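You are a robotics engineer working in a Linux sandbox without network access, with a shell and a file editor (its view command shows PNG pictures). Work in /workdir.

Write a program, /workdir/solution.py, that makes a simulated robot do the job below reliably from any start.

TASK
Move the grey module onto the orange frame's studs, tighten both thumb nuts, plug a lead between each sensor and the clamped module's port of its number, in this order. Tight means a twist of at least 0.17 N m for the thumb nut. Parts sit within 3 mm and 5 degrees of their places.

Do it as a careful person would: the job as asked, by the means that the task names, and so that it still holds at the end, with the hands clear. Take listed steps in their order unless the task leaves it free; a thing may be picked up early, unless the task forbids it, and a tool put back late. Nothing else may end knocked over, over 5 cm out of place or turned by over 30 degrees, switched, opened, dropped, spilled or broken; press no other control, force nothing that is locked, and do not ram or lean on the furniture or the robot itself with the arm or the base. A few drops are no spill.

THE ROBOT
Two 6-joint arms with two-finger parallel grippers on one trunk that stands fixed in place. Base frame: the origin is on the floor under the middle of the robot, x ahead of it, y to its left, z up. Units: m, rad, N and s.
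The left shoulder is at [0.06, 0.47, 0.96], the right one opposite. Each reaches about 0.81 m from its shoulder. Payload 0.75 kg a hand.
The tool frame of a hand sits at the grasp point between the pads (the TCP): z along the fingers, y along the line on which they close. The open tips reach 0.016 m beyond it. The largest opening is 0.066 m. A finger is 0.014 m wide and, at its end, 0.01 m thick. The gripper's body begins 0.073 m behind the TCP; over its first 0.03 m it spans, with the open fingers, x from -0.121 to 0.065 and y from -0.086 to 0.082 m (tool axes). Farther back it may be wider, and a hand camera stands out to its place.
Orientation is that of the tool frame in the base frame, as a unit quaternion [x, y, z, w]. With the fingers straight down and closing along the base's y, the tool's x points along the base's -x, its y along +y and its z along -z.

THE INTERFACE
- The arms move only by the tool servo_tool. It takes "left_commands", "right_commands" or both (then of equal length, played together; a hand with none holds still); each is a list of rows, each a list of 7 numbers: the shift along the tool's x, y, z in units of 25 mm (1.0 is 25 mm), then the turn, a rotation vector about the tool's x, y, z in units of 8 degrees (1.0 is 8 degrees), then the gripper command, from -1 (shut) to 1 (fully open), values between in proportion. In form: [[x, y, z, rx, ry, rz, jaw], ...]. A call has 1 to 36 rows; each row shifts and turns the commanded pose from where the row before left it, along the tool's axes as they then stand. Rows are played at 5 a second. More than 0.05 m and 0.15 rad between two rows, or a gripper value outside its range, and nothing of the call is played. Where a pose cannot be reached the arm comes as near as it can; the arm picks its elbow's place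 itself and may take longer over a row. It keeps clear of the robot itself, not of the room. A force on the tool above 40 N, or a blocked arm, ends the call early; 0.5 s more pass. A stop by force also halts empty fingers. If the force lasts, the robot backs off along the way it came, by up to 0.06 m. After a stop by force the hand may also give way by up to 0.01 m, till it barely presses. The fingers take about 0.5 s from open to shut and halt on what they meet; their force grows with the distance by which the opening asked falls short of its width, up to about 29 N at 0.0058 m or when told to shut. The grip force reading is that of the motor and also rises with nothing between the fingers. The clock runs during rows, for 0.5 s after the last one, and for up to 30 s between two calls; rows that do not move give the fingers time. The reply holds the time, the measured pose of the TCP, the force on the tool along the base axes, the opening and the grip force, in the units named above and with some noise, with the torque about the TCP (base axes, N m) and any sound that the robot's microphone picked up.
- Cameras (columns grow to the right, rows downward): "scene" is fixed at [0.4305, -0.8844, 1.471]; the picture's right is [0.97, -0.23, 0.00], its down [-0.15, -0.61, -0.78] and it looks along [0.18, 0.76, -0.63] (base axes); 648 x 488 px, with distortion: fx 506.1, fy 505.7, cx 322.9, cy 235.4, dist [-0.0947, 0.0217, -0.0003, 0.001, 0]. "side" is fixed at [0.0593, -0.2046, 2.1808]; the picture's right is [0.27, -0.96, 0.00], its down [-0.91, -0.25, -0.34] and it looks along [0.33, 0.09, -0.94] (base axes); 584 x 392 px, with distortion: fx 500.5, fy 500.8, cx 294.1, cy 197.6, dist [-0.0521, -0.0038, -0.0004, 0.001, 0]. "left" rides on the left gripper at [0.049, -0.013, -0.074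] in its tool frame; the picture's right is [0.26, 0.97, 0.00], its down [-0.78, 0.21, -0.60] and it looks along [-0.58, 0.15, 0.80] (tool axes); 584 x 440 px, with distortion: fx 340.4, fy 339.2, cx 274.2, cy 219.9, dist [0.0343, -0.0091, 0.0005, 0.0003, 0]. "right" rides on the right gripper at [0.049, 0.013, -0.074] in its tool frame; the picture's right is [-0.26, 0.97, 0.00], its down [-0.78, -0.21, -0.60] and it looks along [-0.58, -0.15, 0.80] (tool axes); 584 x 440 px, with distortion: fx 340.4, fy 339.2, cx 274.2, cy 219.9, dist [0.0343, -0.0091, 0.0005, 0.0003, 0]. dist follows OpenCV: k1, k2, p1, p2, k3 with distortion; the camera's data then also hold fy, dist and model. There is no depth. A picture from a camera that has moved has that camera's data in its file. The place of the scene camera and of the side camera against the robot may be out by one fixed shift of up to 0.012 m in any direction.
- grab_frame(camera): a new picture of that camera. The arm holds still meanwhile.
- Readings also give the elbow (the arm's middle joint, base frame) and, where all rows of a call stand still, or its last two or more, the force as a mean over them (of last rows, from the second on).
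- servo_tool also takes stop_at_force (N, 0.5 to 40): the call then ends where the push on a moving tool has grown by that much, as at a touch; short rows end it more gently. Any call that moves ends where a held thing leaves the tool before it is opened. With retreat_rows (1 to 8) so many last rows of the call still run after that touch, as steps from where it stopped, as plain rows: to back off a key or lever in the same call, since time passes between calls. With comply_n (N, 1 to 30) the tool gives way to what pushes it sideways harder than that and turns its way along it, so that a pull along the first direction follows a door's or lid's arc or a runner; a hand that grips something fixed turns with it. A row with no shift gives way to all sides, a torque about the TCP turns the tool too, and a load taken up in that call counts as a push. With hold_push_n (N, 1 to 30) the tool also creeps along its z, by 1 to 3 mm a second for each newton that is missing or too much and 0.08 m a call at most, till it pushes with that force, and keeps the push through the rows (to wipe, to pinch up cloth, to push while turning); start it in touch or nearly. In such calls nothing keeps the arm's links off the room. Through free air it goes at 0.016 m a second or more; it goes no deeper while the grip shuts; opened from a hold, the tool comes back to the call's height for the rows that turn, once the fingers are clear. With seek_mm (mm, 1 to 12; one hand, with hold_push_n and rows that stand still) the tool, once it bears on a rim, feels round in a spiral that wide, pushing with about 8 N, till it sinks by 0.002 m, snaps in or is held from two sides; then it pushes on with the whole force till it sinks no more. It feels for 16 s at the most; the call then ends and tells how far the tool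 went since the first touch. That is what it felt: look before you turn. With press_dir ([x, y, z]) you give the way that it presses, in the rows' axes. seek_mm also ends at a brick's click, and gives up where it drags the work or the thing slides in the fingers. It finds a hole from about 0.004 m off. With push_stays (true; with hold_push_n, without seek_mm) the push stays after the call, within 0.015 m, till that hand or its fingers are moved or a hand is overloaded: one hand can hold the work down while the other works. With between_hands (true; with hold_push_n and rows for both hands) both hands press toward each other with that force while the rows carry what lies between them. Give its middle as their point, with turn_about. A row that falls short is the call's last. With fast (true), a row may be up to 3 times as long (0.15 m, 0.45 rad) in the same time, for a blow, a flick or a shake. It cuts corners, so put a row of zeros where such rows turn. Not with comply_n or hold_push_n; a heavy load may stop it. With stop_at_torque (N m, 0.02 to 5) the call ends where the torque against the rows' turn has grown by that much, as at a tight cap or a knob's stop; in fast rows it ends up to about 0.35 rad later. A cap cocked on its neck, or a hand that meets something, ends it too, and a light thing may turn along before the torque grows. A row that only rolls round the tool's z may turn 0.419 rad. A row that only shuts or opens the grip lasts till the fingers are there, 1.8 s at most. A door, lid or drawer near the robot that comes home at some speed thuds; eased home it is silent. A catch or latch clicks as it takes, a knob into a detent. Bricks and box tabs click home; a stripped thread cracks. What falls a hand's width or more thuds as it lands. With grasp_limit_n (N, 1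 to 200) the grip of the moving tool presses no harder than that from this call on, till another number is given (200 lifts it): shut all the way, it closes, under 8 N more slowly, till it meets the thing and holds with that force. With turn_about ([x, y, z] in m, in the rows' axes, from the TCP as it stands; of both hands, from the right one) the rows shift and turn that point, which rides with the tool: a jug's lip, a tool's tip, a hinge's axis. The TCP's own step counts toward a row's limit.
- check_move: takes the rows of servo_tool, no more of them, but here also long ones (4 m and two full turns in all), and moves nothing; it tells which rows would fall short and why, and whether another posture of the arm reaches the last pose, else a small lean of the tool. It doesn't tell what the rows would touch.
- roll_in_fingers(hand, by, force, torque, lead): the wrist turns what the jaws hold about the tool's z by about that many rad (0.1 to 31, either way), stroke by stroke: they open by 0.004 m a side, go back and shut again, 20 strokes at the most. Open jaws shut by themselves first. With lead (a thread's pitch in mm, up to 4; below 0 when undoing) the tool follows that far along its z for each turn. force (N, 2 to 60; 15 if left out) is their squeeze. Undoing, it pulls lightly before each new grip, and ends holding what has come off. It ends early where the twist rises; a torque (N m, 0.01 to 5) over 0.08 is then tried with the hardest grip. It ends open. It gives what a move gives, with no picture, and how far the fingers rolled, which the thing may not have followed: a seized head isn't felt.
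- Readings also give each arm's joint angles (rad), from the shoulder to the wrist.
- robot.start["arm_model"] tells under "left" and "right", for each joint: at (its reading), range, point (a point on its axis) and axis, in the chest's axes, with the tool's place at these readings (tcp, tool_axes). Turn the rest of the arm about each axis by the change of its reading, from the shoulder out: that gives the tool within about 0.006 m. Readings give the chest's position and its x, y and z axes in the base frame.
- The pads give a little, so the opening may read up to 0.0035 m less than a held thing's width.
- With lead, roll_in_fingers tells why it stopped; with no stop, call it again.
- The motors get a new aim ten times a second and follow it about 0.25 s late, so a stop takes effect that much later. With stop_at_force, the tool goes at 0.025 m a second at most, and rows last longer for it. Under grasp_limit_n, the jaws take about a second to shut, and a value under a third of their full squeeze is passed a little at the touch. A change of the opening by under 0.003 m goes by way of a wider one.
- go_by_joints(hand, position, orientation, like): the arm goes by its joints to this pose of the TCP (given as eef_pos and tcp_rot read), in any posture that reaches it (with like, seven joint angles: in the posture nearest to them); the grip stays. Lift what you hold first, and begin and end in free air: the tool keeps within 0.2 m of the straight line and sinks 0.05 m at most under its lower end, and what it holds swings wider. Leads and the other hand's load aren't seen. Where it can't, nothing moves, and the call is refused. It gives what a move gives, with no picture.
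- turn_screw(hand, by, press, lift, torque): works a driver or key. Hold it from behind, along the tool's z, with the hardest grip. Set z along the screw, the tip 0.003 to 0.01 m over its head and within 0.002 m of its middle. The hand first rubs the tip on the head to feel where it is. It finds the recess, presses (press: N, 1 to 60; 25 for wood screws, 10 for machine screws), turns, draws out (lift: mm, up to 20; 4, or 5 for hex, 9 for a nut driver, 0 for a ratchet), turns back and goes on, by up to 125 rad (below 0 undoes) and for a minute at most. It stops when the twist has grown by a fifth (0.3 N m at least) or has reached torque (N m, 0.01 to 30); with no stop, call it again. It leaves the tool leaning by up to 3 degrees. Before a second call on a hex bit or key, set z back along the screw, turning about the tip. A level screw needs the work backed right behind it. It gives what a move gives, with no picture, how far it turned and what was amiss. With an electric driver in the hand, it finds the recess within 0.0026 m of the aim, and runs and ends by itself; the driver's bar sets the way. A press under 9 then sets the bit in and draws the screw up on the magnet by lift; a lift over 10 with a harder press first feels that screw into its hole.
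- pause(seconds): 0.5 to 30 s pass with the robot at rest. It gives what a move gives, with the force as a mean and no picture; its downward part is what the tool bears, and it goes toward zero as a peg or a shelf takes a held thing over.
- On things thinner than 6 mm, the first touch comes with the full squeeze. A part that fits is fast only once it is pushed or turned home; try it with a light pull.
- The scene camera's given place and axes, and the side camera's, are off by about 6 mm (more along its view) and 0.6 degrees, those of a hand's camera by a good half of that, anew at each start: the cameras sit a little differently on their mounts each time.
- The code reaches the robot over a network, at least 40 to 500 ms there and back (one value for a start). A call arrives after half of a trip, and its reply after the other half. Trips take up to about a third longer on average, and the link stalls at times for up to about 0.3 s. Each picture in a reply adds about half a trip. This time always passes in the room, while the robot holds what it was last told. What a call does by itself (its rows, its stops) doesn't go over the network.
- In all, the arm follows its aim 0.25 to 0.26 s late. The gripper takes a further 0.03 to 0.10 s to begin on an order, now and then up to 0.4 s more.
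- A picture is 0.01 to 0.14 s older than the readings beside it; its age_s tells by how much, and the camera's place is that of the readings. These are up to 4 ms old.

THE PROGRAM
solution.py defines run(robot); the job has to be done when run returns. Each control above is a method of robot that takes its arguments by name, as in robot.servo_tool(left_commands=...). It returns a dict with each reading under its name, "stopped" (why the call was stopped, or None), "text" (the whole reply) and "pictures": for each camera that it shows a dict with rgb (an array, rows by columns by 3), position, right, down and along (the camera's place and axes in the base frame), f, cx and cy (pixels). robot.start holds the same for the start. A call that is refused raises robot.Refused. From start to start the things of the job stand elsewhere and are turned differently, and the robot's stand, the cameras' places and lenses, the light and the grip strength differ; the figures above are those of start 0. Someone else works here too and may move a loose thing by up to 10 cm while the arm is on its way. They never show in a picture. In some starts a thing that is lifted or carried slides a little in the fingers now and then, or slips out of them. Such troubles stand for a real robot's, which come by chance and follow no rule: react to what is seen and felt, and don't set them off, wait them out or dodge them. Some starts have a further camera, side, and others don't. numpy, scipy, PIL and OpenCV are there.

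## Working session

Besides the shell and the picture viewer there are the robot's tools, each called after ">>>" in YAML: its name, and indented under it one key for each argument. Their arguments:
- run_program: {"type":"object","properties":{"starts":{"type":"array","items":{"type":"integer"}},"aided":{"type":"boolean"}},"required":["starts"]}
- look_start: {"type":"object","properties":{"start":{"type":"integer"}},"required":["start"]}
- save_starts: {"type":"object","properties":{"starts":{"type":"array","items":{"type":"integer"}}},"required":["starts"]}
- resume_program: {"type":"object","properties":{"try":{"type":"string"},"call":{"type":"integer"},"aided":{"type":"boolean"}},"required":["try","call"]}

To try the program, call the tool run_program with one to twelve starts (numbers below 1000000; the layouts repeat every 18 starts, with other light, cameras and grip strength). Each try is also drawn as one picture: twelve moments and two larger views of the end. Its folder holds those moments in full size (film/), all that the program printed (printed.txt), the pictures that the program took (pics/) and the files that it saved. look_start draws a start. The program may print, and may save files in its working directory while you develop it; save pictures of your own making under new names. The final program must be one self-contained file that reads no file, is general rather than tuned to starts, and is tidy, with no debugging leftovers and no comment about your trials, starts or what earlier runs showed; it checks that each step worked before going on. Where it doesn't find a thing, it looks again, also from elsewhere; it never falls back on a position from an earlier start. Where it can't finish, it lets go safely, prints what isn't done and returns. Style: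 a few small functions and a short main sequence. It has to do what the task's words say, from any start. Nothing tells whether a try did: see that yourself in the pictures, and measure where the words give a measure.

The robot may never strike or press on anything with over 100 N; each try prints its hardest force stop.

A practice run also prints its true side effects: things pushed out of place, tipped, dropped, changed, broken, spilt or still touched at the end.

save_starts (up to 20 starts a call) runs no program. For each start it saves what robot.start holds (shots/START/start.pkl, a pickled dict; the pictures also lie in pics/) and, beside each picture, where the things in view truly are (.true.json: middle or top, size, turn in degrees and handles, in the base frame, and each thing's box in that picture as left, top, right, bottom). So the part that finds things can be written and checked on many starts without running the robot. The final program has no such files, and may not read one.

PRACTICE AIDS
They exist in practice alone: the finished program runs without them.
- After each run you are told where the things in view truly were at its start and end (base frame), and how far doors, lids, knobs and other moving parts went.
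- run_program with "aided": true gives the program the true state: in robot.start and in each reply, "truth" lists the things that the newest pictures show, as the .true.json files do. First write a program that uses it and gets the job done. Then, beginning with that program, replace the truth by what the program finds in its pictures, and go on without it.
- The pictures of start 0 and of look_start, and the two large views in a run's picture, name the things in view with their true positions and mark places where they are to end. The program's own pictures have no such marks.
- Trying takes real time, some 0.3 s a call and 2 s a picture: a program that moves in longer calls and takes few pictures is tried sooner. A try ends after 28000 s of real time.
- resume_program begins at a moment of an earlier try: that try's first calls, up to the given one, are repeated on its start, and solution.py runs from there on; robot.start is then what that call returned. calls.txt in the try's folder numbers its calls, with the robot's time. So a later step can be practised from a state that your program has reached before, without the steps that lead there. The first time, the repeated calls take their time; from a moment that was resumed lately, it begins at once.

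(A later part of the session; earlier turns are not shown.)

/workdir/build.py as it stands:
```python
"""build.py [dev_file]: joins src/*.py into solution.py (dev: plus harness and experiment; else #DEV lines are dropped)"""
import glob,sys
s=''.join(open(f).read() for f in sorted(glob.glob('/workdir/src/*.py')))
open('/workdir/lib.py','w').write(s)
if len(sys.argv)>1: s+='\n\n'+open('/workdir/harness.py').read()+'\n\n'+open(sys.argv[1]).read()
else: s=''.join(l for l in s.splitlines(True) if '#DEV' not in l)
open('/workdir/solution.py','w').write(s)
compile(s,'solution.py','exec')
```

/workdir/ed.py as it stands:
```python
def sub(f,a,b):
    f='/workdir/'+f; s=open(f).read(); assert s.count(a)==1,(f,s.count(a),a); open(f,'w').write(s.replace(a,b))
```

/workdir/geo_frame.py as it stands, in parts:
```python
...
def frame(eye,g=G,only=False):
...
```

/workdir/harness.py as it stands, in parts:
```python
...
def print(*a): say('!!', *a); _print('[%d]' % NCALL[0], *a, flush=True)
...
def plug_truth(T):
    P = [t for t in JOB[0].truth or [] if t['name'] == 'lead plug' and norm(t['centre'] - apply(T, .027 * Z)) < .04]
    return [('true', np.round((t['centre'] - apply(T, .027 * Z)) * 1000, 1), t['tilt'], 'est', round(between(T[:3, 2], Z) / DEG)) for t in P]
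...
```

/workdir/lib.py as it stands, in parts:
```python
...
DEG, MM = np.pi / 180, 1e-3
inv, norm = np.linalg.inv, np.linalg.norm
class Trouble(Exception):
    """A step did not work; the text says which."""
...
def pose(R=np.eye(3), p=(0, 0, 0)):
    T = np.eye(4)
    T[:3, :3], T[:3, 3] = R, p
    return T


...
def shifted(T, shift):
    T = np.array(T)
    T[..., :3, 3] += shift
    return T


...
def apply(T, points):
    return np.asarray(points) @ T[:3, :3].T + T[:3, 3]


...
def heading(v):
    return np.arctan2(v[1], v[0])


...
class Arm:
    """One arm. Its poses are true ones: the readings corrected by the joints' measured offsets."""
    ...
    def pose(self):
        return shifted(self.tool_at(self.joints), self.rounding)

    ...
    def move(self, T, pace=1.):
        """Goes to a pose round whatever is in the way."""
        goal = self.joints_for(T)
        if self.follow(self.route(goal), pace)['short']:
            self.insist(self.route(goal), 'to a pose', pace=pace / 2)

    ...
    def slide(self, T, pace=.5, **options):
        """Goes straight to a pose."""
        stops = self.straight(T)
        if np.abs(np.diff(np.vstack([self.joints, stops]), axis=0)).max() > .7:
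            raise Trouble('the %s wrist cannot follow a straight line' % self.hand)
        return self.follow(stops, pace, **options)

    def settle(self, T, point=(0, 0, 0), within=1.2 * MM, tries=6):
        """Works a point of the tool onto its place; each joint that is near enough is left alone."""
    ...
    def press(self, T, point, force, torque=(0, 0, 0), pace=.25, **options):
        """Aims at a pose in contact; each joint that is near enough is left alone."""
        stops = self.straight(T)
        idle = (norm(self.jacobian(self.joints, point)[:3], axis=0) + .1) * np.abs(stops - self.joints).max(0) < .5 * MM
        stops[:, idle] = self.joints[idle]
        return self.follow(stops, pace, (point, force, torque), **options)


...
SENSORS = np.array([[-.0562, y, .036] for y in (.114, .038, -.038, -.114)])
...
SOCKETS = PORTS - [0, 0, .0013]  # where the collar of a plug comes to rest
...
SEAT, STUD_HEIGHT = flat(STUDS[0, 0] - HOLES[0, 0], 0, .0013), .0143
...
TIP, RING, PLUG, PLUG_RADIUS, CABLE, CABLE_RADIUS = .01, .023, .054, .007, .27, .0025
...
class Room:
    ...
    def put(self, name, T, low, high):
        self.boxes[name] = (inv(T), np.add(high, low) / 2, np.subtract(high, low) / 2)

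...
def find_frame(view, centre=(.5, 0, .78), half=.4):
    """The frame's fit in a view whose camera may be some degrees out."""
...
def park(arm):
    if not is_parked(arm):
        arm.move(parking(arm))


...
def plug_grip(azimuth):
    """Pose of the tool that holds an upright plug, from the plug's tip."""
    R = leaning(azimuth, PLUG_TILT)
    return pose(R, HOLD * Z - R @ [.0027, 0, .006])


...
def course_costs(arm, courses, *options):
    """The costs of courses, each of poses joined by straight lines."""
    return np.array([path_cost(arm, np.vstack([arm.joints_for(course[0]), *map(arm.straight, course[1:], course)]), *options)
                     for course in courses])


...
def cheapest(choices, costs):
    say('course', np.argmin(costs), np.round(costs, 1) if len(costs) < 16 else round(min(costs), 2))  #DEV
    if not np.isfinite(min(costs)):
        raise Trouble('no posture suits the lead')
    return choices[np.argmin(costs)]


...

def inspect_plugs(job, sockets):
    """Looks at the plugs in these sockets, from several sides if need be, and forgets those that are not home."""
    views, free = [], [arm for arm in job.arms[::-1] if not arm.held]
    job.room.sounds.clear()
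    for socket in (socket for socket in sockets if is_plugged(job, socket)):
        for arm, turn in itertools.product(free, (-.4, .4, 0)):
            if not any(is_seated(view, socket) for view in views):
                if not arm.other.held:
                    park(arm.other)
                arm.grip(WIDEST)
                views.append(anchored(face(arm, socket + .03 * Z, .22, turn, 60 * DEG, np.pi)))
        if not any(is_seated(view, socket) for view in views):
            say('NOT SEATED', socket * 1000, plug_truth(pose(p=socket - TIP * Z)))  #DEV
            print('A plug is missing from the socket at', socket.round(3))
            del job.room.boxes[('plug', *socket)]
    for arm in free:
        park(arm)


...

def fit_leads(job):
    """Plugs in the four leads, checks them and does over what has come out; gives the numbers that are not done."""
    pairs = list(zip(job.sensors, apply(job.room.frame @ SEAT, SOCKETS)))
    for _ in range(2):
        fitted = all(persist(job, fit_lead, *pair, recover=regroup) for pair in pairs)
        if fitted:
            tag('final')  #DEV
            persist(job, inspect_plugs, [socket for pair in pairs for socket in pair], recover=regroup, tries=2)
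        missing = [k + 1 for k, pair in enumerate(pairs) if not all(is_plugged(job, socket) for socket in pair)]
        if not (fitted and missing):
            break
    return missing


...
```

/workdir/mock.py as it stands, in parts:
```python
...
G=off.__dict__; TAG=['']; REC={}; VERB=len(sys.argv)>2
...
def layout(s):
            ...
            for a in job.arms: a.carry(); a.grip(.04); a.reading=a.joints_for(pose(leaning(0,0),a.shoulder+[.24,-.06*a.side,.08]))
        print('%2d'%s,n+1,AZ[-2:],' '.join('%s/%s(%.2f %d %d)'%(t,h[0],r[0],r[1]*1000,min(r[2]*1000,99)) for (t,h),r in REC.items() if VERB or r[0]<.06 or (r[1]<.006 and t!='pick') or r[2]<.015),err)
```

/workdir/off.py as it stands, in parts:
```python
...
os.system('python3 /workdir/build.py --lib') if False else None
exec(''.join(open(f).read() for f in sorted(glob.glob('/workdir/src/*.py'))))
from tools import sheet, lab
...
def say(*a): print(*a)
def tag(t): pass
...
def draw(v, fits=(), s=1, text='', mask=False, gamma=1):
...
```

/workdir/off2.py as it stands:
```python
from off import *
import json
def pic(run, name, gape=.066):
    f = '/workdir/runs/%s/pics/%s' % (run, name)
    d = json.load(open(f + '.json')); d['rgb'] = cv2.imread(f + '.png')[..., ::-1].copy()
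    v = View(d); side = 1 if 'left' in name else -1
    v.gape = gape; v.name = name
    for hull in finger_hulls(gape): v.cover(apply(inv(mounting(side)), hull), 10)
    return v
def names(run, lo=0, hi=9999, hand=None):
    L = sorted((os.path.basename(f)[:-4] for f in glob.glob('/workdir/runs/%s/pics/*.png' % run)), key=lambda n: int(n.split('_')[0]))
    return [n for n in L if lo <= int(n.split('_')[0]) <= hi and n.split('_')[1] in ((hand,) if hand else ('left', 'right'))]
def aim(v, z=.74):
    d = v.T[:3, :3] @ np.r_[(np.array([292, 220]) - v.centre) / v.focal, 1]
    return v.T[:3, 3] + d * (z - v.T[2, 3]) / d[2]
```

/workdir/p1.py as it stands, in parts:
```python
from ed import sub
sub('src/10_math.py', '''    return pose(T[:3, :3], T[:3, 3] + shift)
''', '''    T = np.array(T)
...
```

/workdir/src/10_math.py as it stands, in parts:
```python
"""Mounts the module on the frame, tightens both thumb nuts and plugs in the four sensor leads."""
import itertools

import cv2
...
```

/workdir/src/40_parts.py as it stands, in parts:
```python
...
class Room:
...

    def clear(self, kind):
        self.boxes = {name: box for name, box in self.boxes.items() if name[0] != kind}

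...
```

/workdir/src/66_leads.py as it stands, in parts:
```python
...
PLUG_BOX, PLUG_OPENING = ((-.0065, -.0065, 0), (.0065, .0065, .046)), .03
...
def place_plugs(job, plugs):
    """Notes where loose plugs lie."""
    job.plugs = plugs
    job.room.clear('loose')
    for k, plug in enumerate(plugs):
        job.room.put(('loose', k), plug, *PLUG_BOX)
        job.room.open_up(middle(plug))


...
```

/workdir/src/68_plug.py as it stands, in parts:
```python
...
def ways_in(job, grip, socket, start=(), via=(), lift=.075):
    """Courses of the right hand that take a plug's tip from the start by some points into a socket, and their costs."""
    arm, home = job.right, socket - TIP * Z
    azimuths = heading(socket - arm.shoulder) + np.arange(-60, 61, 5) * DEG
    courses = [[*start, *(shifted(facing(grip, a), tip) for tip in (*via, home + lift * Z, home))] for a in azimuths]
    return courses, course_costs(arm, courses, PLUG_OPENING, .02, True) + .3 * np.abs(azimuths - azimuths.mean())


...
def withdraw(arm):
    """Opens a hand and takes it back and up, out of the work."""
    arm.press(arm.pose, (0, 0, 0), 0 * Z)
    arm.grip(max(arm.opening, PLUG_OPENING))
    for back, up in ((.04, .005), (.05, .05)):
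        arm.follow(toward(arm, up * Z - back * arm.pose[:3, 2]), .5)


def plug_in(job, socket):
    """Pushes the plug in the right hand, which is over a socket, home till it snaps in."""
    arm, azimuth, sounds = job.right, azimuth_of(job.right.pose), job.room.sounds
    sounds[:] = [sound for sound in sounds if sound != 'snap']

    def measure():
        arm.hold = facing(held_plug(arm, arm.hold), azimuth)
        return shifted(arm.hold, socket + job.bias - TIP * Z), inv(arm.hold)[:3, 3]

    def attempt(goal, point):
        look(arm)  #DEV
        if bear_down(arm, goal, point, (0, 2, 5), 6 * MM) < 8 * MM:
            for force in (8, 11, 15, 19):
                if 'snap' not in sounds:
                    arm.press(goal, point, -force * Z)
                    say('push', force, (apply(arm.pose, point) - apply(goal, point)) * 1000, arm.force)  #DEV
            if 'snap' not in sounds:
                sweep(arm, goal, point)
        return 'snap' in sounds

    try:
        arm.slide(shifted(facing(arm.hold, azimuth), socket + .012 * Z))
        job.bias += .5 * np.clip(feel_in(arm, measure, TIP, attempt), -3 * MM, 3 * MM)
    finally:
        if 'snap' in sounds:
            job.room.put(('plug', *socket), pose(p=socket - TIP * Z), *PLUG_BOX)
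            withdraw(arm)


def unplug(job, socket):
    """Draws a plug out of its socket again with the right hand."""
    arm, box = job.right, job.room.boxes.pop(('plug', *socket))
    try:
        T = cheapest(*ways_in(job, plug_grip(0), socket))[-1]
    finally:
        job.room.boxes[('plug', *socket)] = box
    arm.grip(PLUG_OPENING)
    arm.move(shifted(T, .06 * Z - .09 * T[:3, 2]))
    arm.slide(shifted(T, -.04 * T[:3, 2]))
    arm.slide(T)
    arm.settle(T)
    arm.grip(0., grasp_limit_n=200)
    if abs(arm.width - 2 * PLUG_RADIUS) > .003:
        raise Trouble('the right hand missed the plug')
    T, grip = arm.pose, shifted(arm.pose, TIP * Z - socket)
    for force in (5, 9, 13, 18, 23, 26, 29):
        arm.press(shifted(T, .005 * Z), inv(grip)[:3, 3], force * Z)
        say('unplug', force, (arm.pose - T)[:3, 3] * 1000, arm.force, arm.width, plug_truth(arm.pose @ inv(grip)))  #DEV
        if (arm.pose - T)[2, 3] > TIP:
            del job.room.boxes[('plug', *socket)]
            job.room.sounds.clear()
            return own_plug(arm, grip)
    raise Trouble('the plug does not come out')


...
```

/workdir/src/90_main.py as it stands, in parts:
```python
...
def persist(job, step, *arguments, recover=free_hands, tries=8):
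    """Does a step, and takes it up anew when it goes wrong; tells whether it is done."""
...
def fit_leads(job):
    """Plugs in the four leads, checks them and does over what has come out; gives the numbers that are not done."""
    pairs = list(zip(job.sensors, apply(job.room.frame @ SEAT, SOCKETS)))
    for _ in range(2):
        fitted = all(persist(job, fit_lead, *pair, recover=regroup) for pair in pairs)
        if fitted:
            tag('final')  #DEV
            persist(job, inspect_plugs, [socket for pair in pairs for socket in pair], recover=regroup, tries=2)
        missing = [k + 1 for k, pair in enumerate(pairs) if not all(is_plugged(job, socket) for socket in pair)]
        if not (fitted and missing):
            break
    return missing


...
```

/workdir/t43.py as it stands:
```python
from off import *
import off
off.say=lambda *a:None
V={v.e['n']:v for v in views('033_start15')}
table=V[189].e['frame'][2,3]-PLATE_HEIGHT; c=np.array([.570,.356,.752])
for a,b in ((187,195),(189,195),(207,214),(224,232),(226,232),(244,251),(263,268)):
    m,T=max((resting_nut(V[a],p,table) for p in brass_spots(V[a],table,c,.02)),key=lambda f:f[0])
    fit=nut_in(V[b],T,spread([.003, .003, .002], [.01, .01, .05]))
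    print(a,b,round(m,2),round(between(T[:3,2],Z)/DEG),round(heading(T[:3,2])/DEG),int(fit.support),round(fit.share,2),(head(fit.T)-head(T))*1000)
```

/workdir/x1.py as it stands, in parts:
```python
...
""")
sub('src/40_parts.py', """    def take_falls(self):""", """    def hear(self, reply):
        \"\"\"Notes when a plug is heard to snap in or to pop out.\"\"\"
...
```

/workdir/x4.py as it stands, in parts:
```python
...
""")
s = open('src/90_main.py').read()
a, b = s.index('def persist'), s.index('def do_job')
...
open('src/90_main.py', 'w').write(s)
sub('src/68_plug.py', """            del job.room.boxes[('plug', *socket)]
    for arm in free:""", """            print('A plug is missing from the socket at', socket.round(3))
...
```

View /workdir/v/a.png

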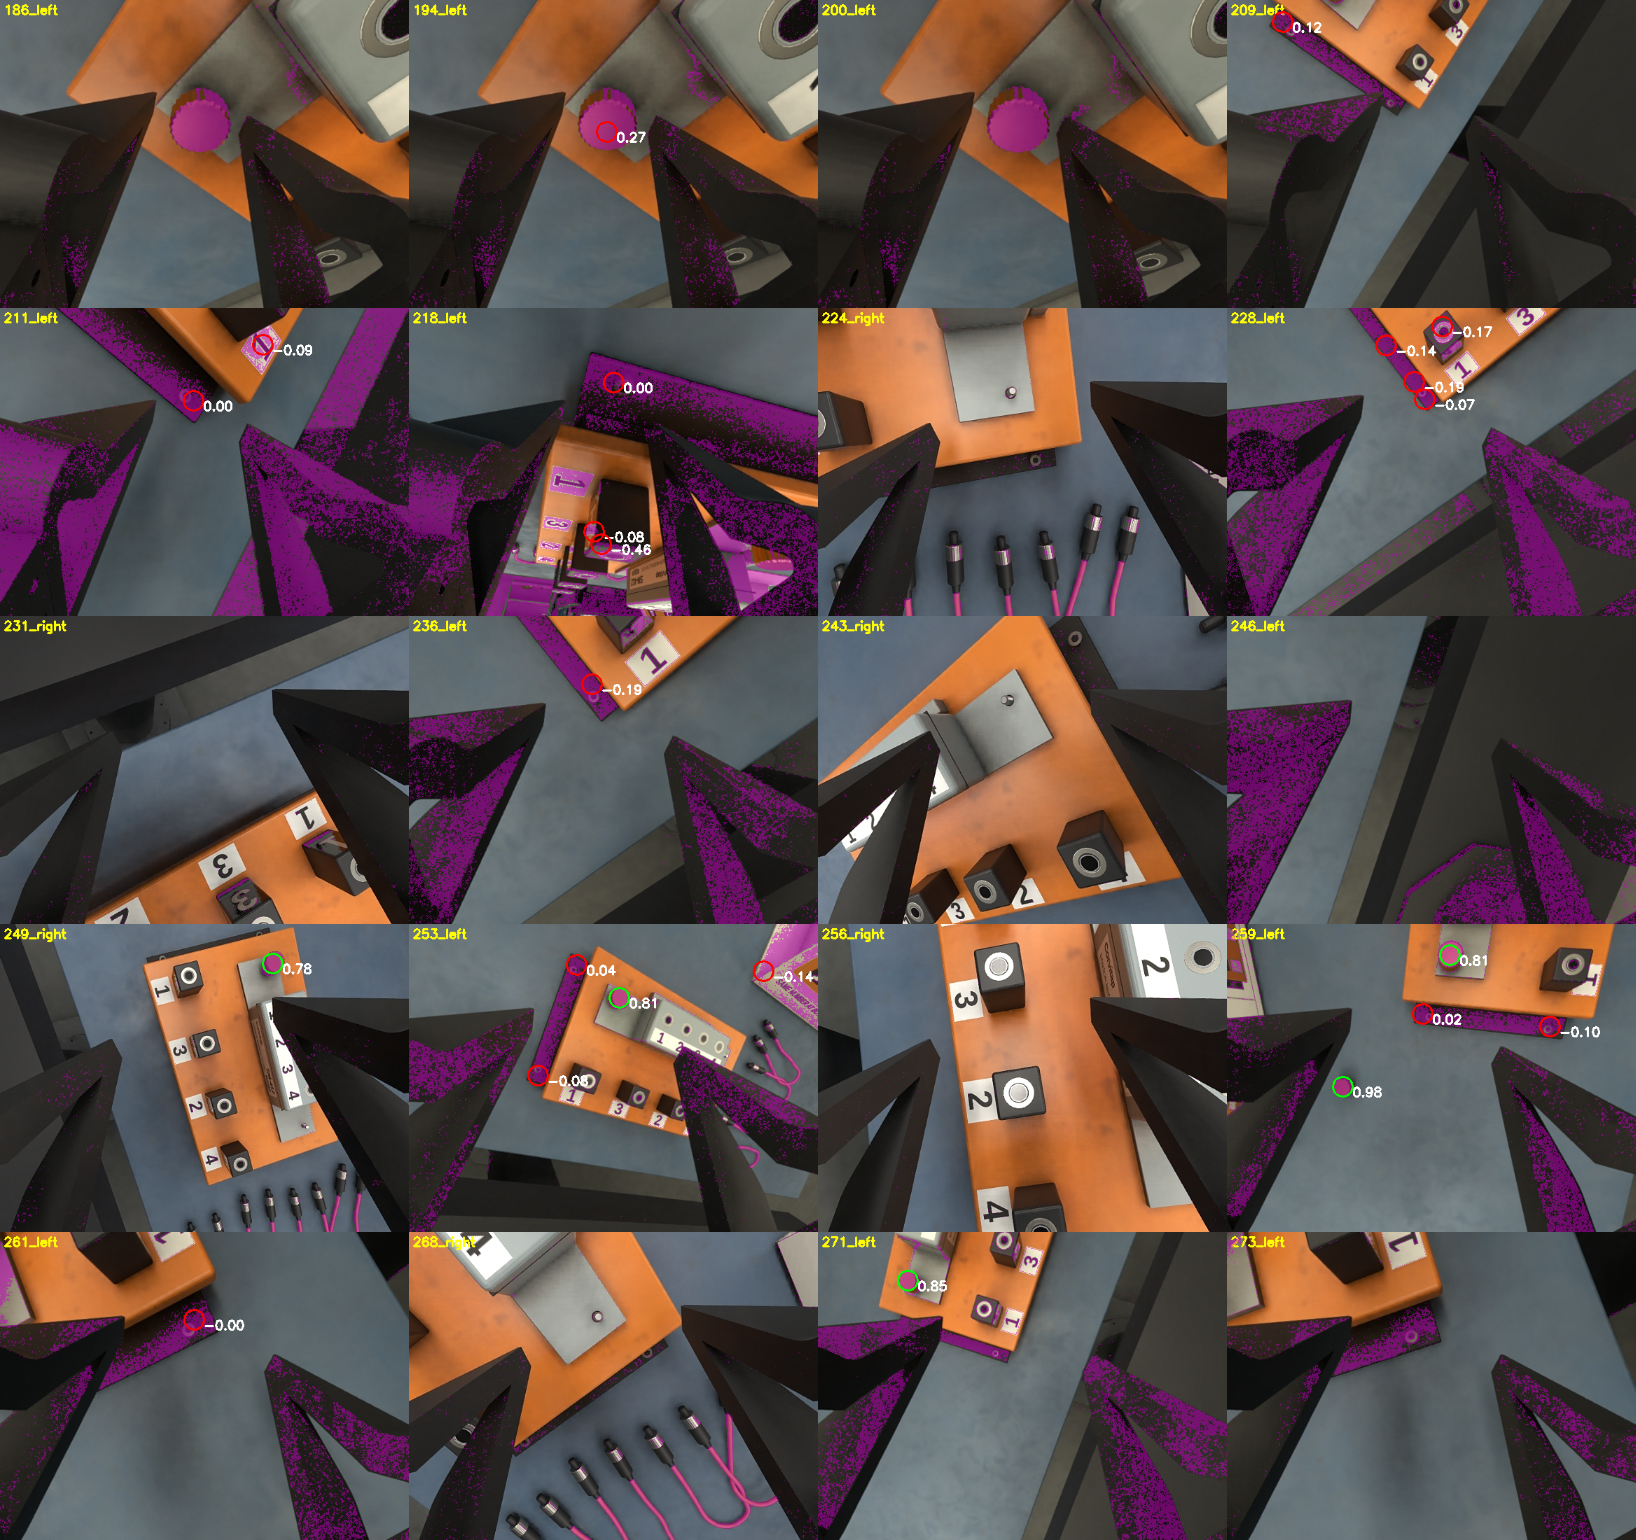

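```bash
cd /workdir && python3 - <<'E'
from ed import sub
f='src/68_plug.py'
sub(f,'''def plug_in(job, socket):''','''def push_home(arm, point):
    """Pushes firmly on the plug that a hand holds in a socket, and lets go while it still bears on it."""
    for depth, force in ((.002, 9), (.002, 12), (0, 3)):
        arm.press(shifted(arm.pose, -depth * Z), point, -force * Z)
        say('home', force, apply(arm.pose, point) * 1000, arm.force, plug_truth(pose(p=apply(arm.pose, point))))  #DEV
    arm.grip(PLUG_OPENING)
    withdraw(arm)


def plug_in(job, socket):''')
sub(f,'''*PLUG_BOX)
            withdraw(arm)
''','''*PLUG_BOX)
            push_home(arm, inv(arm.hold)[:3, 3])
''')
sub(f,'''def unplug(job, socket):
    """Draws a plug out of its socket again with the right hand."""
    arm, box = job.right, job.room.boxes.pop(('plug', *socket))
    try:
        T = cheapest(*ways_in(job, plug_grip(0), socket))[-1]
    finally:
        job.room.boxes[('plug', *socket)] = box
    arm.grip(PLUG_OPENING)
    arm.move(shifted(T, .06 * Z - .09 * T[:3, 2]))
    arm.slide(shifted(T, -.04 * T[:3, 2]))
    arm.slide(T)
    arm.settle(T)
    arm.grip(0., grasp_limit_n=200)
    if abs(arm.width - 2 * PLUG_RADIUS) > .003:
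        raise Trouble('the right hand missed the plug')
    T, grip = arm.pose, shifted(arm.pose, TIP * Z - socket)
''','''def grip_plugged(job, arm, socket, plan):
    """Shuts a hand on the plug in a socket, at the end of the best of the courses that plan() gives; gives the grip."""
    box = job.room.boxes.pop(('plug', *socket))
    try:
        T = cheapest(*plan())[-1]
    finally:
        job.room.boxes[('plug', *socket)] = box
    park(arm.other)
    arm.grip(PLUG_OPENING)
    for step, place in zip((arm.move, arm.slide, arm.slide), way_up_to(T)):
        step(place)
    arm.settle(T)
    arm.grip(0., grasp_limit_n=200)
    if abs(arm.width - 2 * PLUG_RADIUS) > .003:
        raise Trouble('the %s hand missed the plug' % arm.hand)
    return shifted(arm.pose, TIP * Z - socket)


def way_up_to(T):
    """The course on which the fingers go round a standing plug."""
    return [shifted(T, .06 * Z - .09 * T[:3, 2]), shifted(T, -.04 * T[:3, 2]), T]


def firm_up(job, sensor):
    """Pushes the plug in a sensor home once more, from the front: a tug at its cable can draw it out a little unheard."""
    arm, azimuths = job.left if sensor[1] > .05 else job.right, np.arange(-40, 41, 5) * DEG
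    courses = [way_up_to(shifted(plug_grip(a), sensor - TIP * Z)) for a in azimuths]
    grip = grip_plugged(job, arm, sensor, lambda: (courses, course_costs(arm, courses, PLUG_OPENING, .02, True) + 2 * np.abs(azimuths)))
    push_home(arm, inv(grip)[:3, 3])


def unplug(job, socket):
    """Draws a plug out of its socket again with the right hand."""
    arm = job.right
    grip, T = grip_plugged(job, arm, socket, lambda: ways_in(job, plug_grip(0), socket)), arm.pose
''')
f='src/90_main.py'
sub(f,'''            tag('final')  #DEV
''','''            tag('firm')  #DEV
            for sensor in sorted(job.sensors, key=lambda sensor: sensor[1]):
                persist(job, firm_up, sensor, recover=regroup, tries=2)
            tag('final')  #DEV
''')
E
sed -n 1,200p src/66_leads.py | sed -n 14,200p; mkdir -p /tmp/old && sed "s#/workdir/src/#/workdir/bak/src_034/#" off.py > /tmp/old/off.py && cp t43.py tools.py /tmp/old/ && (cd /tmp/old && PYTHONPATH=/workdir python3 t43.py)
```

```text
def level(v):
    return unit(v * [1, 1, 0])


def place_plugs(job, plugs):
    """Notes where loose plugs lie."""
    job.plugs = plugs
    job.room.clear('loose')
    for k, plug in enumerate(plugs):
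        job.room.put(('loose', k), plug, *PLUG_BOX)
        job.room.open_up(middle(plug))


def lying_plugs(job, view, point, half):
    """Notes the plugs that a view shows lying on the table or the plate near a point, and gives them."""
    fits, plugs = [], []
    for z in (job.room.table, job.room.frame[2, 3]):
        near_plate = (np.abs(apply(inv(job.room.frame), point)[:2]) < PLATE + half - .1).all()
        if z == job.room.table or near_plate:
            found = find_plugs(view, flat(*point[:2], z + PLUG_RADIUS), half, np.arange(0, 360, 10) * DEG,
                               spread([.004, .004, .0015], [.05, .05, .15]))
            fits += [fit for fit in found if -.004 < job.room.solid(middle(fit.T), skip='loose') < .016]
    for fit in sorted(fits, key=lambda fit: -fit.support):
        if all(norm(middle(fit.T) - middle(plug)) > .012 for plug in plugs):
            plugs.append(fit.T)
    place_plugs(job, plugs + [old for old in job.plugs if all(norm(middle(old) - middle(new)) > .02 for new in plugs)])
    return plugs


def trace_cable(view, plug):
    """Places along the cable of a lying plug, each given as the pose of a plug that would lie there."""
    cable, trail, sunk = cv2.GaussianBlur(yellow(view), (0, 0), 1.2), [], (PLUG_RADIUS - CABLE_RADIUS) * Z
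    point, way = apply(plug, PLUG * Z) - sunk / 2, level(plug[:3, 2])
    for _ in range(24):
        ways = about(2, np.arange(-48, 49, 3) * DEG) @ way
        score = view.sample(cable, point + ways[:, None] * np.linspace(.004, .012, 5)[:, None])[0].mean(1)
        if score.max() < .5:
            break
        way = unit((score ** 6 * (ways @ way) ** 2) @ ways)
        point = np.r_[(point + .01 * way)[:2], (middle(plug) - sunk)[2]]
        trail.append(pose(axes_along(way, Z), point + sunk - HOLD * way))
    return trail


def is_buried(view, plug):
    """Whether a cable crosses a lying plug, or its own cable close by; lifting it would take the other lead along."""
    cable = yellow(view)
    for spot in [plug, *trace_cable(view, plug)[:4]]:
        beside = view.sample(cable, apply(flat(*middle(spot), heading(spot[:3, 2])), overhead(view, -.001, (0, 0), (.009, .0105), .001)))[0]
        if min(beside[:, :4].mean(), beside[:, -4:].mean()) > .12:
            return True
    return False


def tries_at(job, plug):
    return sum(norm(middle(plug) - p) < .015 for p in job.tried)


def doubt(job, view, plug):
    """What speaks against a lying plug: cables across or beside it, and earlier tries at it."""
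    around = apply(flat(*middle(plug), heading(plug[:3, 2])), overhead(view, -.003, (0, 0), (.012, .022), .001))
    return 12 * view.sample(yellow(view), around)[0].mean() + tries_at(job, plug)


def lying_grip(job, plug):
    """The best (cost, pose) of the right hand to take a lying plug with; the cost is infinite if there is none."""
    arm, plugs, poses, costs = job.right, job.plugs, [], []
    for skew, way, tilt, roll in itertools.product((0, 15, -15, 30, -30, 42, -42), (0, 180), range(0, 56, 9), (0, 180)):
        R = leaning(heading(plug[:3, 2]) + (skew + way) * DEG, tilt * DEG, roll * DEG)
        reach = .0163 - (.0052 - .0049 * np.sin(tilt * DEG)) / np.cos(tilt * DEG)
        poses.append(pose(R, middle(plug) - R @ [.0027, 0, reach - .004 * np.sin(tilt * DEG)]))
        costs.append(1.5 * (skew * DEG) ** 2 + .6 * (tilt * DEG) ** 2)
    place_plugs(job, [other for other in plugs if other is not plug])
    costs = costs + arm.descent_costs(poses, PLUG_OPENING)
    place_plugs(job, plugs)
    return costs.min(), poses[costs.argmin()]


def cable_pinches(job, view, plug):
    """The ways (cost, pose) in which the right hand can pinch the cable of a lying plug."""
    for k, spot in enumerate(trace_cable(view, plug)[3::2]):
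        job.room.open_up(middle(spot))
        cost, T = lying_grip(job, spot)
        if cost < np.inf:
            yield cost + .05 * k + doubt(job, view, spot), T


def locate_lead(job):
    """A loose plug and the pose to take it with; where none can be taken, None and a pose to pinch a cable with.

    A lead that lies on the plate comes first, before others arch over it; one that lies under another comes last."""
    arm, frame, makeshifts = job.right, job.room.frame[:3, 3], []
    around = ((-.1, -.24), (.03, -.28), (.15, -.19), (-.02, -.4), (-.16, -.08), (-.03, 0), (.14, -.36), (-.16, .1), (0, .24))
    points = [*job.room.take_falls(), *map(middle, job.plugs), *(frame + (x, y, -PLATE_HEIGHT) for x, y in around * 2)]
    arm.grip(WIDEST)
    for attempt, point in enumerate(points):
        place_plugs(job, [plug for plug in job.plugs if norm(middle(plug) - point) > .01])
        view = overview(job, arm, point, .22, attempt)
        plugs, choices = lying_plugs(job, view, point, .2), []
        urgent = [plug for plug in plugs if plug[2, 3] > frame[2] and tries_at(job, plug) < 2]
        buried = [(plug, is_buried(view, plug)) for plug in urgent or plugs]
        for plug, under in buried:
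            cost, T = lying_grip(job, plug)
            if cost < np.inf and tries_at(job, plug) < 2:
                (makeshifts if under else choices).append((cost + 5 * middle(plug)[0] + doubt(job, view, plug), plug, T))
        say('plugs', [((middle(p) * 1000).round().tolist(), u) for p, u in buried], [round(c[0], 2) for c in choices])  #DEV
        if not choices:
            makeshifts += [(cost + 9 * under + 2, None, T) for plug, under in buried for cost, T in cable_pinches(job, view, plug)]
        if choices or (makeshifts and (urgent or len(points) - attempt < 2 * len(around) - 1)):
            return min(choices or makeshifts, key=lambda choice: choice[0])[1:]
        if plugs and not makeshifts and len(points) < 30:
            points.insert(attempt + 1, apply(min(plugs, key=lambda plug: norm(middle(plug) - arm.shoulder)), 2 * PLUG * Z))
    raise Trouble('no loose lead is to be seen')


def toward(arm, shift):
    """Postures that take a hand straight on by a shift, as nearly as its joints allow."""
    q = arm.joints_for(shifted(arm.pose, shift))
    return arm.straight(arm.tool_at(np.clip(q, np.minimum(LOWEST + arm.offsets + .15, arm.joints), HIGHEST + arm.offsets - .02)))


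def lifted(arm, height):
    return toward(arm, max(height - arm.pose[2, 3], 0) * Z)


def raise_lead(job, arm):
    """Lifts a lead clear of the table, on a slant that keeps its lower plug from catching under the plate.

    Where it catches all the same, it is drawn out level first."""
    for _ in range(3):
        _, y, z = arm.pose[:3, 3] - job.room.frame[:3, 3]
        aside = min(-.27 - y, 0) * (y < -.05 and z < .045)
        if not arm.follow(toward(arm, aside * Y + max(.28 - z, 0) * Z), .5)['short']:
            return
        arm.follow(toward(arm, (job.room.frame[2, 3] + (.03 if y < -.19 else .1) - arm.pose[2, 3]) * Z), .5)
        arm.follow(toward(arm, -.12 * Y), .4)
    raise Trouble('the lead is caught on something')


def lay_down(job, arm):
    """Lays the lead that a hand holds out on a free part of the table, where the right hand gets at it."""
    ends = ((-.03, -.22), (-.03, -.42)) if arm is job.right else ((-.15, -.12), (-.15, .08))
    start, end = (job.room.frame[:3, 3] + (x, y, -PLATE_HEIGHT) for x, y in ends)
    axes = [leaning(heading(end - arm.shoulder) + turn * DEG, tilt * DEG, roll * DEG)
            for turn, tilt, roll in itertools.product((0, 40, -40), (0, 15, 35), range(0, 360, 45))]
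    courses = [[pose(R, start + .34 * Z), pose(R, start + .2 * Z), pose(R, end + .035 * Z)] for R in axes]
    costs = [.2 * np.abs(arm.joints_for(course[0]) - arm.joints).sum() + between(R @ arm.hold[2, :3], start - end) * (arm.held > 0)
             for course, R in zip(courses, axes)]
    course = cheapest(courses, course_costs(arm, courses) + costs)
    raise_lead(job, arm)
    arm.insist([arm.joints_for(course[0])], 'with a lead', pace=.5)
    for T in course[1:]:
        arm.slide(T)
    let_go(arm, PLUG_OPENING)
    job.room.falls.append(end + .3 * (start - end))


def shift_lead(job, T):
    """Pinches a lying cable at pose T of the right hand and lays its lead out anew."""
    arm = job.right
    arm.slide(shifted(T, .003 * Z))
    arm.settle(shifted(T, .003 * Z), within=2 * MM, tries=3)
    bear_down(arm, shifted(T, -.006 * Z), np.zeros(3), (0, 1))
    arm.grip(0., grasp_limit_n=200)
    say('pinched', arm.width, (arm.pose - T)[:3, 3] * 1000)  #DEV
    arm.press(arm.pose, (0, 0, 0), 0 * Z)
    if not .0012 < arm.width < .007:
        raise Trouble('the right hand missed the cable')
    lay_down(job, arm)


def plug_in_view(view, guess, covariance):
    """Fit of a plug near a guessed pose."""
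    starts = [guess @ pose(p=.005 * step) for step in (0 * Z, X, -X, Y, -Y, Z, -Z)]
    return max((Fit([view], plug_edges, guess, covariance, (12, 8, 6, 4, 3), T) for T in starts), key=lambda fit: fit.support)


def pick_lead(job):
    """Takes a lying plug into the right hand; a lead that lies badly for that is first laid out anew."""
    arm = job.right
    for _ in range(4):
        plug, T = locate_lead(job)
        job.tried.append(apply(T, .011 * Z))
        park(job.left)
        arm.grip(PLUG_OPENING)
        arm.move(shifted(T, .045 * Z))Traceback (most recent call last):
  File "/tmp/old/t43.py", line 1, in <module>
    from off import *
  File "/tmp/old/off.py", line 3, in <module>
    exec(''.join(open(f).read() for f in sorted(glob.glob('/workdir/bak/src_034/*.py'))))
    ~~~~^^^^^^^^^^^^^^^^^^^^^^^^^^^^^^^^^^^^^^^^^^^^^^^^^^^^^^^^^^^^^^^^^^^^^^^^^^^^^^^^^
  File "<string>", line 4, in <module>
ModuleNotFoundError: No module named 'cv2'
```

```bash
cd /workdir && python3 - <<'E'
from ed import sub
f='src/68_plug.py'
s=open(f).read()
a=s.index('def grip_plugged(job'); b=s.index("    for force in (5, 9, 13, 18, 23, 26, 29):")
s=s[:a]+'''def way_round(T):
    """The course on which the fingers go round a standing plug."""
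    return [shifted(T, .06 * Z - .09 * T[:3, 2]), shifted(T, -.04 * T[:3, 2]), T]


def grip_plugged(arm, course, socket):
    """Takes a hand along a course and shuts it on the plug in a socket; gives the grip."""
    park(arm.other)
    arm.grip(PLUG_OPENING)
    arm.move(course[0])
    for T in course[1:]:
        arm.slide(T)
    arm.settle(course[-1])
    arm.grip(0., grasp_limit_n=200)
    if abs(arm.width - 2 * PLUG_RADIUS) > .003:
        raise Trouble('the %s hand missed the plug' % arm.hand)
    return shifted(arm.pose, TIP * Z - socket)


def firm_up(job, sensor):
    """Pushes the plug in a sensor home once more, from the front: a tug at its cable can draw it out a little unheard."""
    arm, azimuths = job.left if sensor[1] > .05 else job.right, np.arange(-40, 41, 5) * DEG
    courses = [way_round(shifted(plug_grip(a), sensor - TIP * Z)) for a in azimuths]
    with job.room.without(('plug', *sensor)):
        course = cheapest(courses, course_costs(arm, courses, PLUG_OPENING, .02, True) + 2 * np.abs(azimuths))
    push_home(arm, inv(grip_plugged(arm, course, sensor))[:3, 3])


def unplug(job, socket):
    """Draws a plug out of its socket again with the right hand."""
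    arm = job.right
    with job.room.without(('plug', *socket)):
        course = way_round(cheapest(*ways_in(job, plug_grip(0), socket))[-1])
    grip = grip_plugged(arm, course, socket)
    T = arm.pose
'''+s[b:]
open(f,'w').write(s)
sub('src/40_parts.py','''    def clear(self, kind):''','''    @contextlib.contextmanager
    def without(self, name):
        """Leaves a box out while a way to take hold of that thing is planned."""
        box = self.boxes.pop(name)
        try:
            yield
        finally:
            self.boxes[name] = box

    def clear(self, kind):''')
sub('src/10_math.py','import itertools\n','import contextlib\nimport itertools\n')
E
head -20 src/10_math.py; (cd /tmp/old && PYTHONPATH=/tmp/old:$PYTHONPATH:/workdir python3 t43.py); for d in runs/034_*; do case $d in *19|*23) continue;; esac; echo "== $d"; cat $d/printed.txt; done
```

```text
"""Mounts the module on the frame, tightens both thumb nuts and plugs in the four sensor leads."""
import contextlib
import itertools

import cv2
import numpy as np
from scipy.spatial.transform import Rotation

# ---------------------------------------------------------------- poses (4 x 4 matrices; m, rad)

X, Y, Z = np.eye(3)
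DEG, MM = np.pi / 180, 1e-3
inv, norm = np.linalg.inv, np.linalg.norm


class Trouble(Exception):
    """A step did not work; the text says which."""


def rot(vector):
187 195 0.95 90 149 58 0.75 [ 1.35 -0.7  -0.75]
189 195 0.76 180 -48 29 0.31 [ 1.4  -0.83 -0.34]
207 214 0.91 90 146 75 0.89 [ 0.13 -0.1  -0.75]
224 232 0.89 90 144 70 0.75 [ 0.13 -0.05 -0.64]
226 232 0.91 90 145 70 0.75 [ 0.21  0.16 -0.  ]
244 251 0.76 90 -103 32 0.45 [2.52 2.02 3.13]
263 268 0.9 90 145 75 0.8 [-0.7   1.44 -0.37]
== runs/034_start21
The module is clamped and all four leads are plugged in.
== runs/034_start22
The module is clamped and all four leads are plugged in.
== runs/034_start24
The module is clamped and all four leads are plugged in.
== runs/034_start25
At 571 s, in fit_nut: the nut is no longer where it was.
The module is clamped and all four leads are plugged in.
== runs/034_start27
At 339 s, in fit_nut: the left hand does not get round the nut.
The module is clamped and all four leads are plugged in.
== runs/034_start29
The module is clamped and all four leads are plugged in.
== runs/034_start30
At 104 s, in survey: the left camera does not make out the frame.
At 2105 s, in fit_lead: the right hand missed the plug.
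At 2210 s, in fit_lead: the left hand missed the cable.
At 2429 s, in fit_lead: the right camera does not make out the plug in its hand.
At 2543 s, in fit_lead: the left camera does not see the plug hang still.
At 2588 s, in fit_lead: the left camera does not see the plug hang still.
At 2633 s, in fit_lead: the left camera does not see the plug hang still.
A plug is missing from the socket at [ 0.49  -0.007  0.819]
The module is clamped and all four leads are plugged in.
== runs/034_start33
At 182 s, in mount_module: a part slipped out of the left hand.
The module is clamped and all four leads are plugged in.
== runs/034_start34
At 2153 s, in fit_lead: the right hand missed the plug.
The module is clamped and all four leads are plugged in.
== runs/034_start35
The module is clamped and all four leads are plugged in.
```

```bash
cd /workdir && cat > t54.py <<'E'
import sys; sys.argv=sys.argv[:2]
from mock import *
import mock
def play(self,aims,**o):
    for aim in aims: self.aim=aim
    if self.opening: self.width=self.opening
    elif self.width>.02: self.width=.003 if self.hand=='left' and TAG[0]!='firm' else .0133
    return dict(short=False,stopped=None,text='click')
Arm.play=play
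G['plug_truth']=lambda T:0
for s in eval(sys.argv[1]):
    job,P=layout(s); job.sensors=apply(job.room.frame,SENSORS[[0,2,1,3]])
    for p in [*job.sensors,*apply(job.room.frame@SEAT,SOCKETS)]: job.room.put(('plug',*p),pose(p=p-TIP*Z),*PLUG_BOX)
    REC.clear(); TAG[0]='firm'
    G['inspect_plugs']=lambda job,s:None
    job.robot.Refused=KeyError
    print(s,G['fit_leads'](job),persist(job,leave),len([n for n in job.room.boxes if n[0]=='plug']),' '.join('%s/%s(%.2f %d %d)'%(t,h[0],r[0],r[1]*1000,min(r[2]*1000,99)) for (t,h),r in REC.items()),flush=True)
    TAG[0]='unplug'
    try: unplug(job,job.sensors[1])
    except Trouble as e: print('   ',e)
E
python3 t54.py "(5,11,2,9,0,17)" > /tmp/a.txt 2>&1 & python3 mock.py "(4,12)" > /tmp/b.txt 2>&1; wait; cat /tmp/a.txt /tmp/b.txt; python3 - <<'E'
from off2 import *
import off
run='034_start30'; ims=[]
for n in names(run,1,60)[:16]:
    v=pic(run,n); f=find_frame(v); print(n, f and (int(f.support),round(f.share,2), f.T[:3,3].round(3), round(heading(f.T[:3,0])/DEG)))
    ims.append(cv2.resize(draw(v,[(frame_edges,f.T)] if f else [],text=n),None,fx=.7,fy=.7))
cv2.imwrite('v/a.png', np.vstack([np.hstack(ims[i:i + 4]) for i in range(0, len(ims), 4)]))
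E
```

```text
5 [] True 8 firm/r(0.25 -2 99) firm/l(0.52 -2 99) final/l(0.62 61 99)
    the plug does not come out
11 [] True 8 firm/r(0.32 -2 99) firm/l(0.29 -2 99) final/l(0.54 67 99)
    the plug does not come out
2 [] True 8 firm/r(0.31 -2 99) firm/l(0.36 -2 99) final/l(0.58 87 99)
    the plug does not come out
9 [] True 8 firm/r(0.23 -2 99) firm/l(0.50 -2 99) final/l(0.62 96 99)
    the plug does not come out
0 [] True 8 firm/r(0.28 -2 99) firm/l(0.40 -1 99) final/l(0.60 96 99)
    the plug does not come out
17 [] True 8 firm/r(0.26 -2 99) final/r(0.46 88 99)
    the plug does not come out
 4 1 [35, 24] sensor/r(0.31 -3 76) port/r(0.30 -4 99) 
 4 2 [27, 93] sensor/r(0.29 -3 62) port/r(0.24 -2 99) 
 4 3 [21, 86] sensor/r(0.36 -4 53) port/r(0.36 -2 99) 
 4 4 [81, 84] sensor/r(0.29 -2 99) port/r(0.41 -2 99) 
12 1 [26, 16] sensor/r(0.28 -4 60) second/l(0.50 136 10) port/r(0.22 -3 99) 
12 2 [61, 64] sensor/r(0.27 -3 99) port/r(0.29 -3 99) 
12 3 [21, 77] sensor/r(0.34 -3 53) port/r(0.24 -3 99) 
12 4 [60, 85] sensor/r(0.25 -3 99) port/r(0.20 -2 99) 
004_left None
007_left None
009_right None
012_right (299, np.float64(0.86), array([ 0.56, -0.05,  0.78]), 0)
016_left None
018_left None
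022_left (276, np.float64(0.92), array([ 0.55, -0.05,  0.76]), -1)
028_left (201, np.float64(0.82), array([ 0.53, -0.08,  0.79]), -7)
032_left (186, np.float64(0.97), array([ 0.55, -0.07,  0.79]), -3)
035_left None
038_left None
040_left None
052_left None
054_left None
057_right None
059_right (311, np.float64(0.85), array([ 0.56, -0.05,  0.78]), 0)
```

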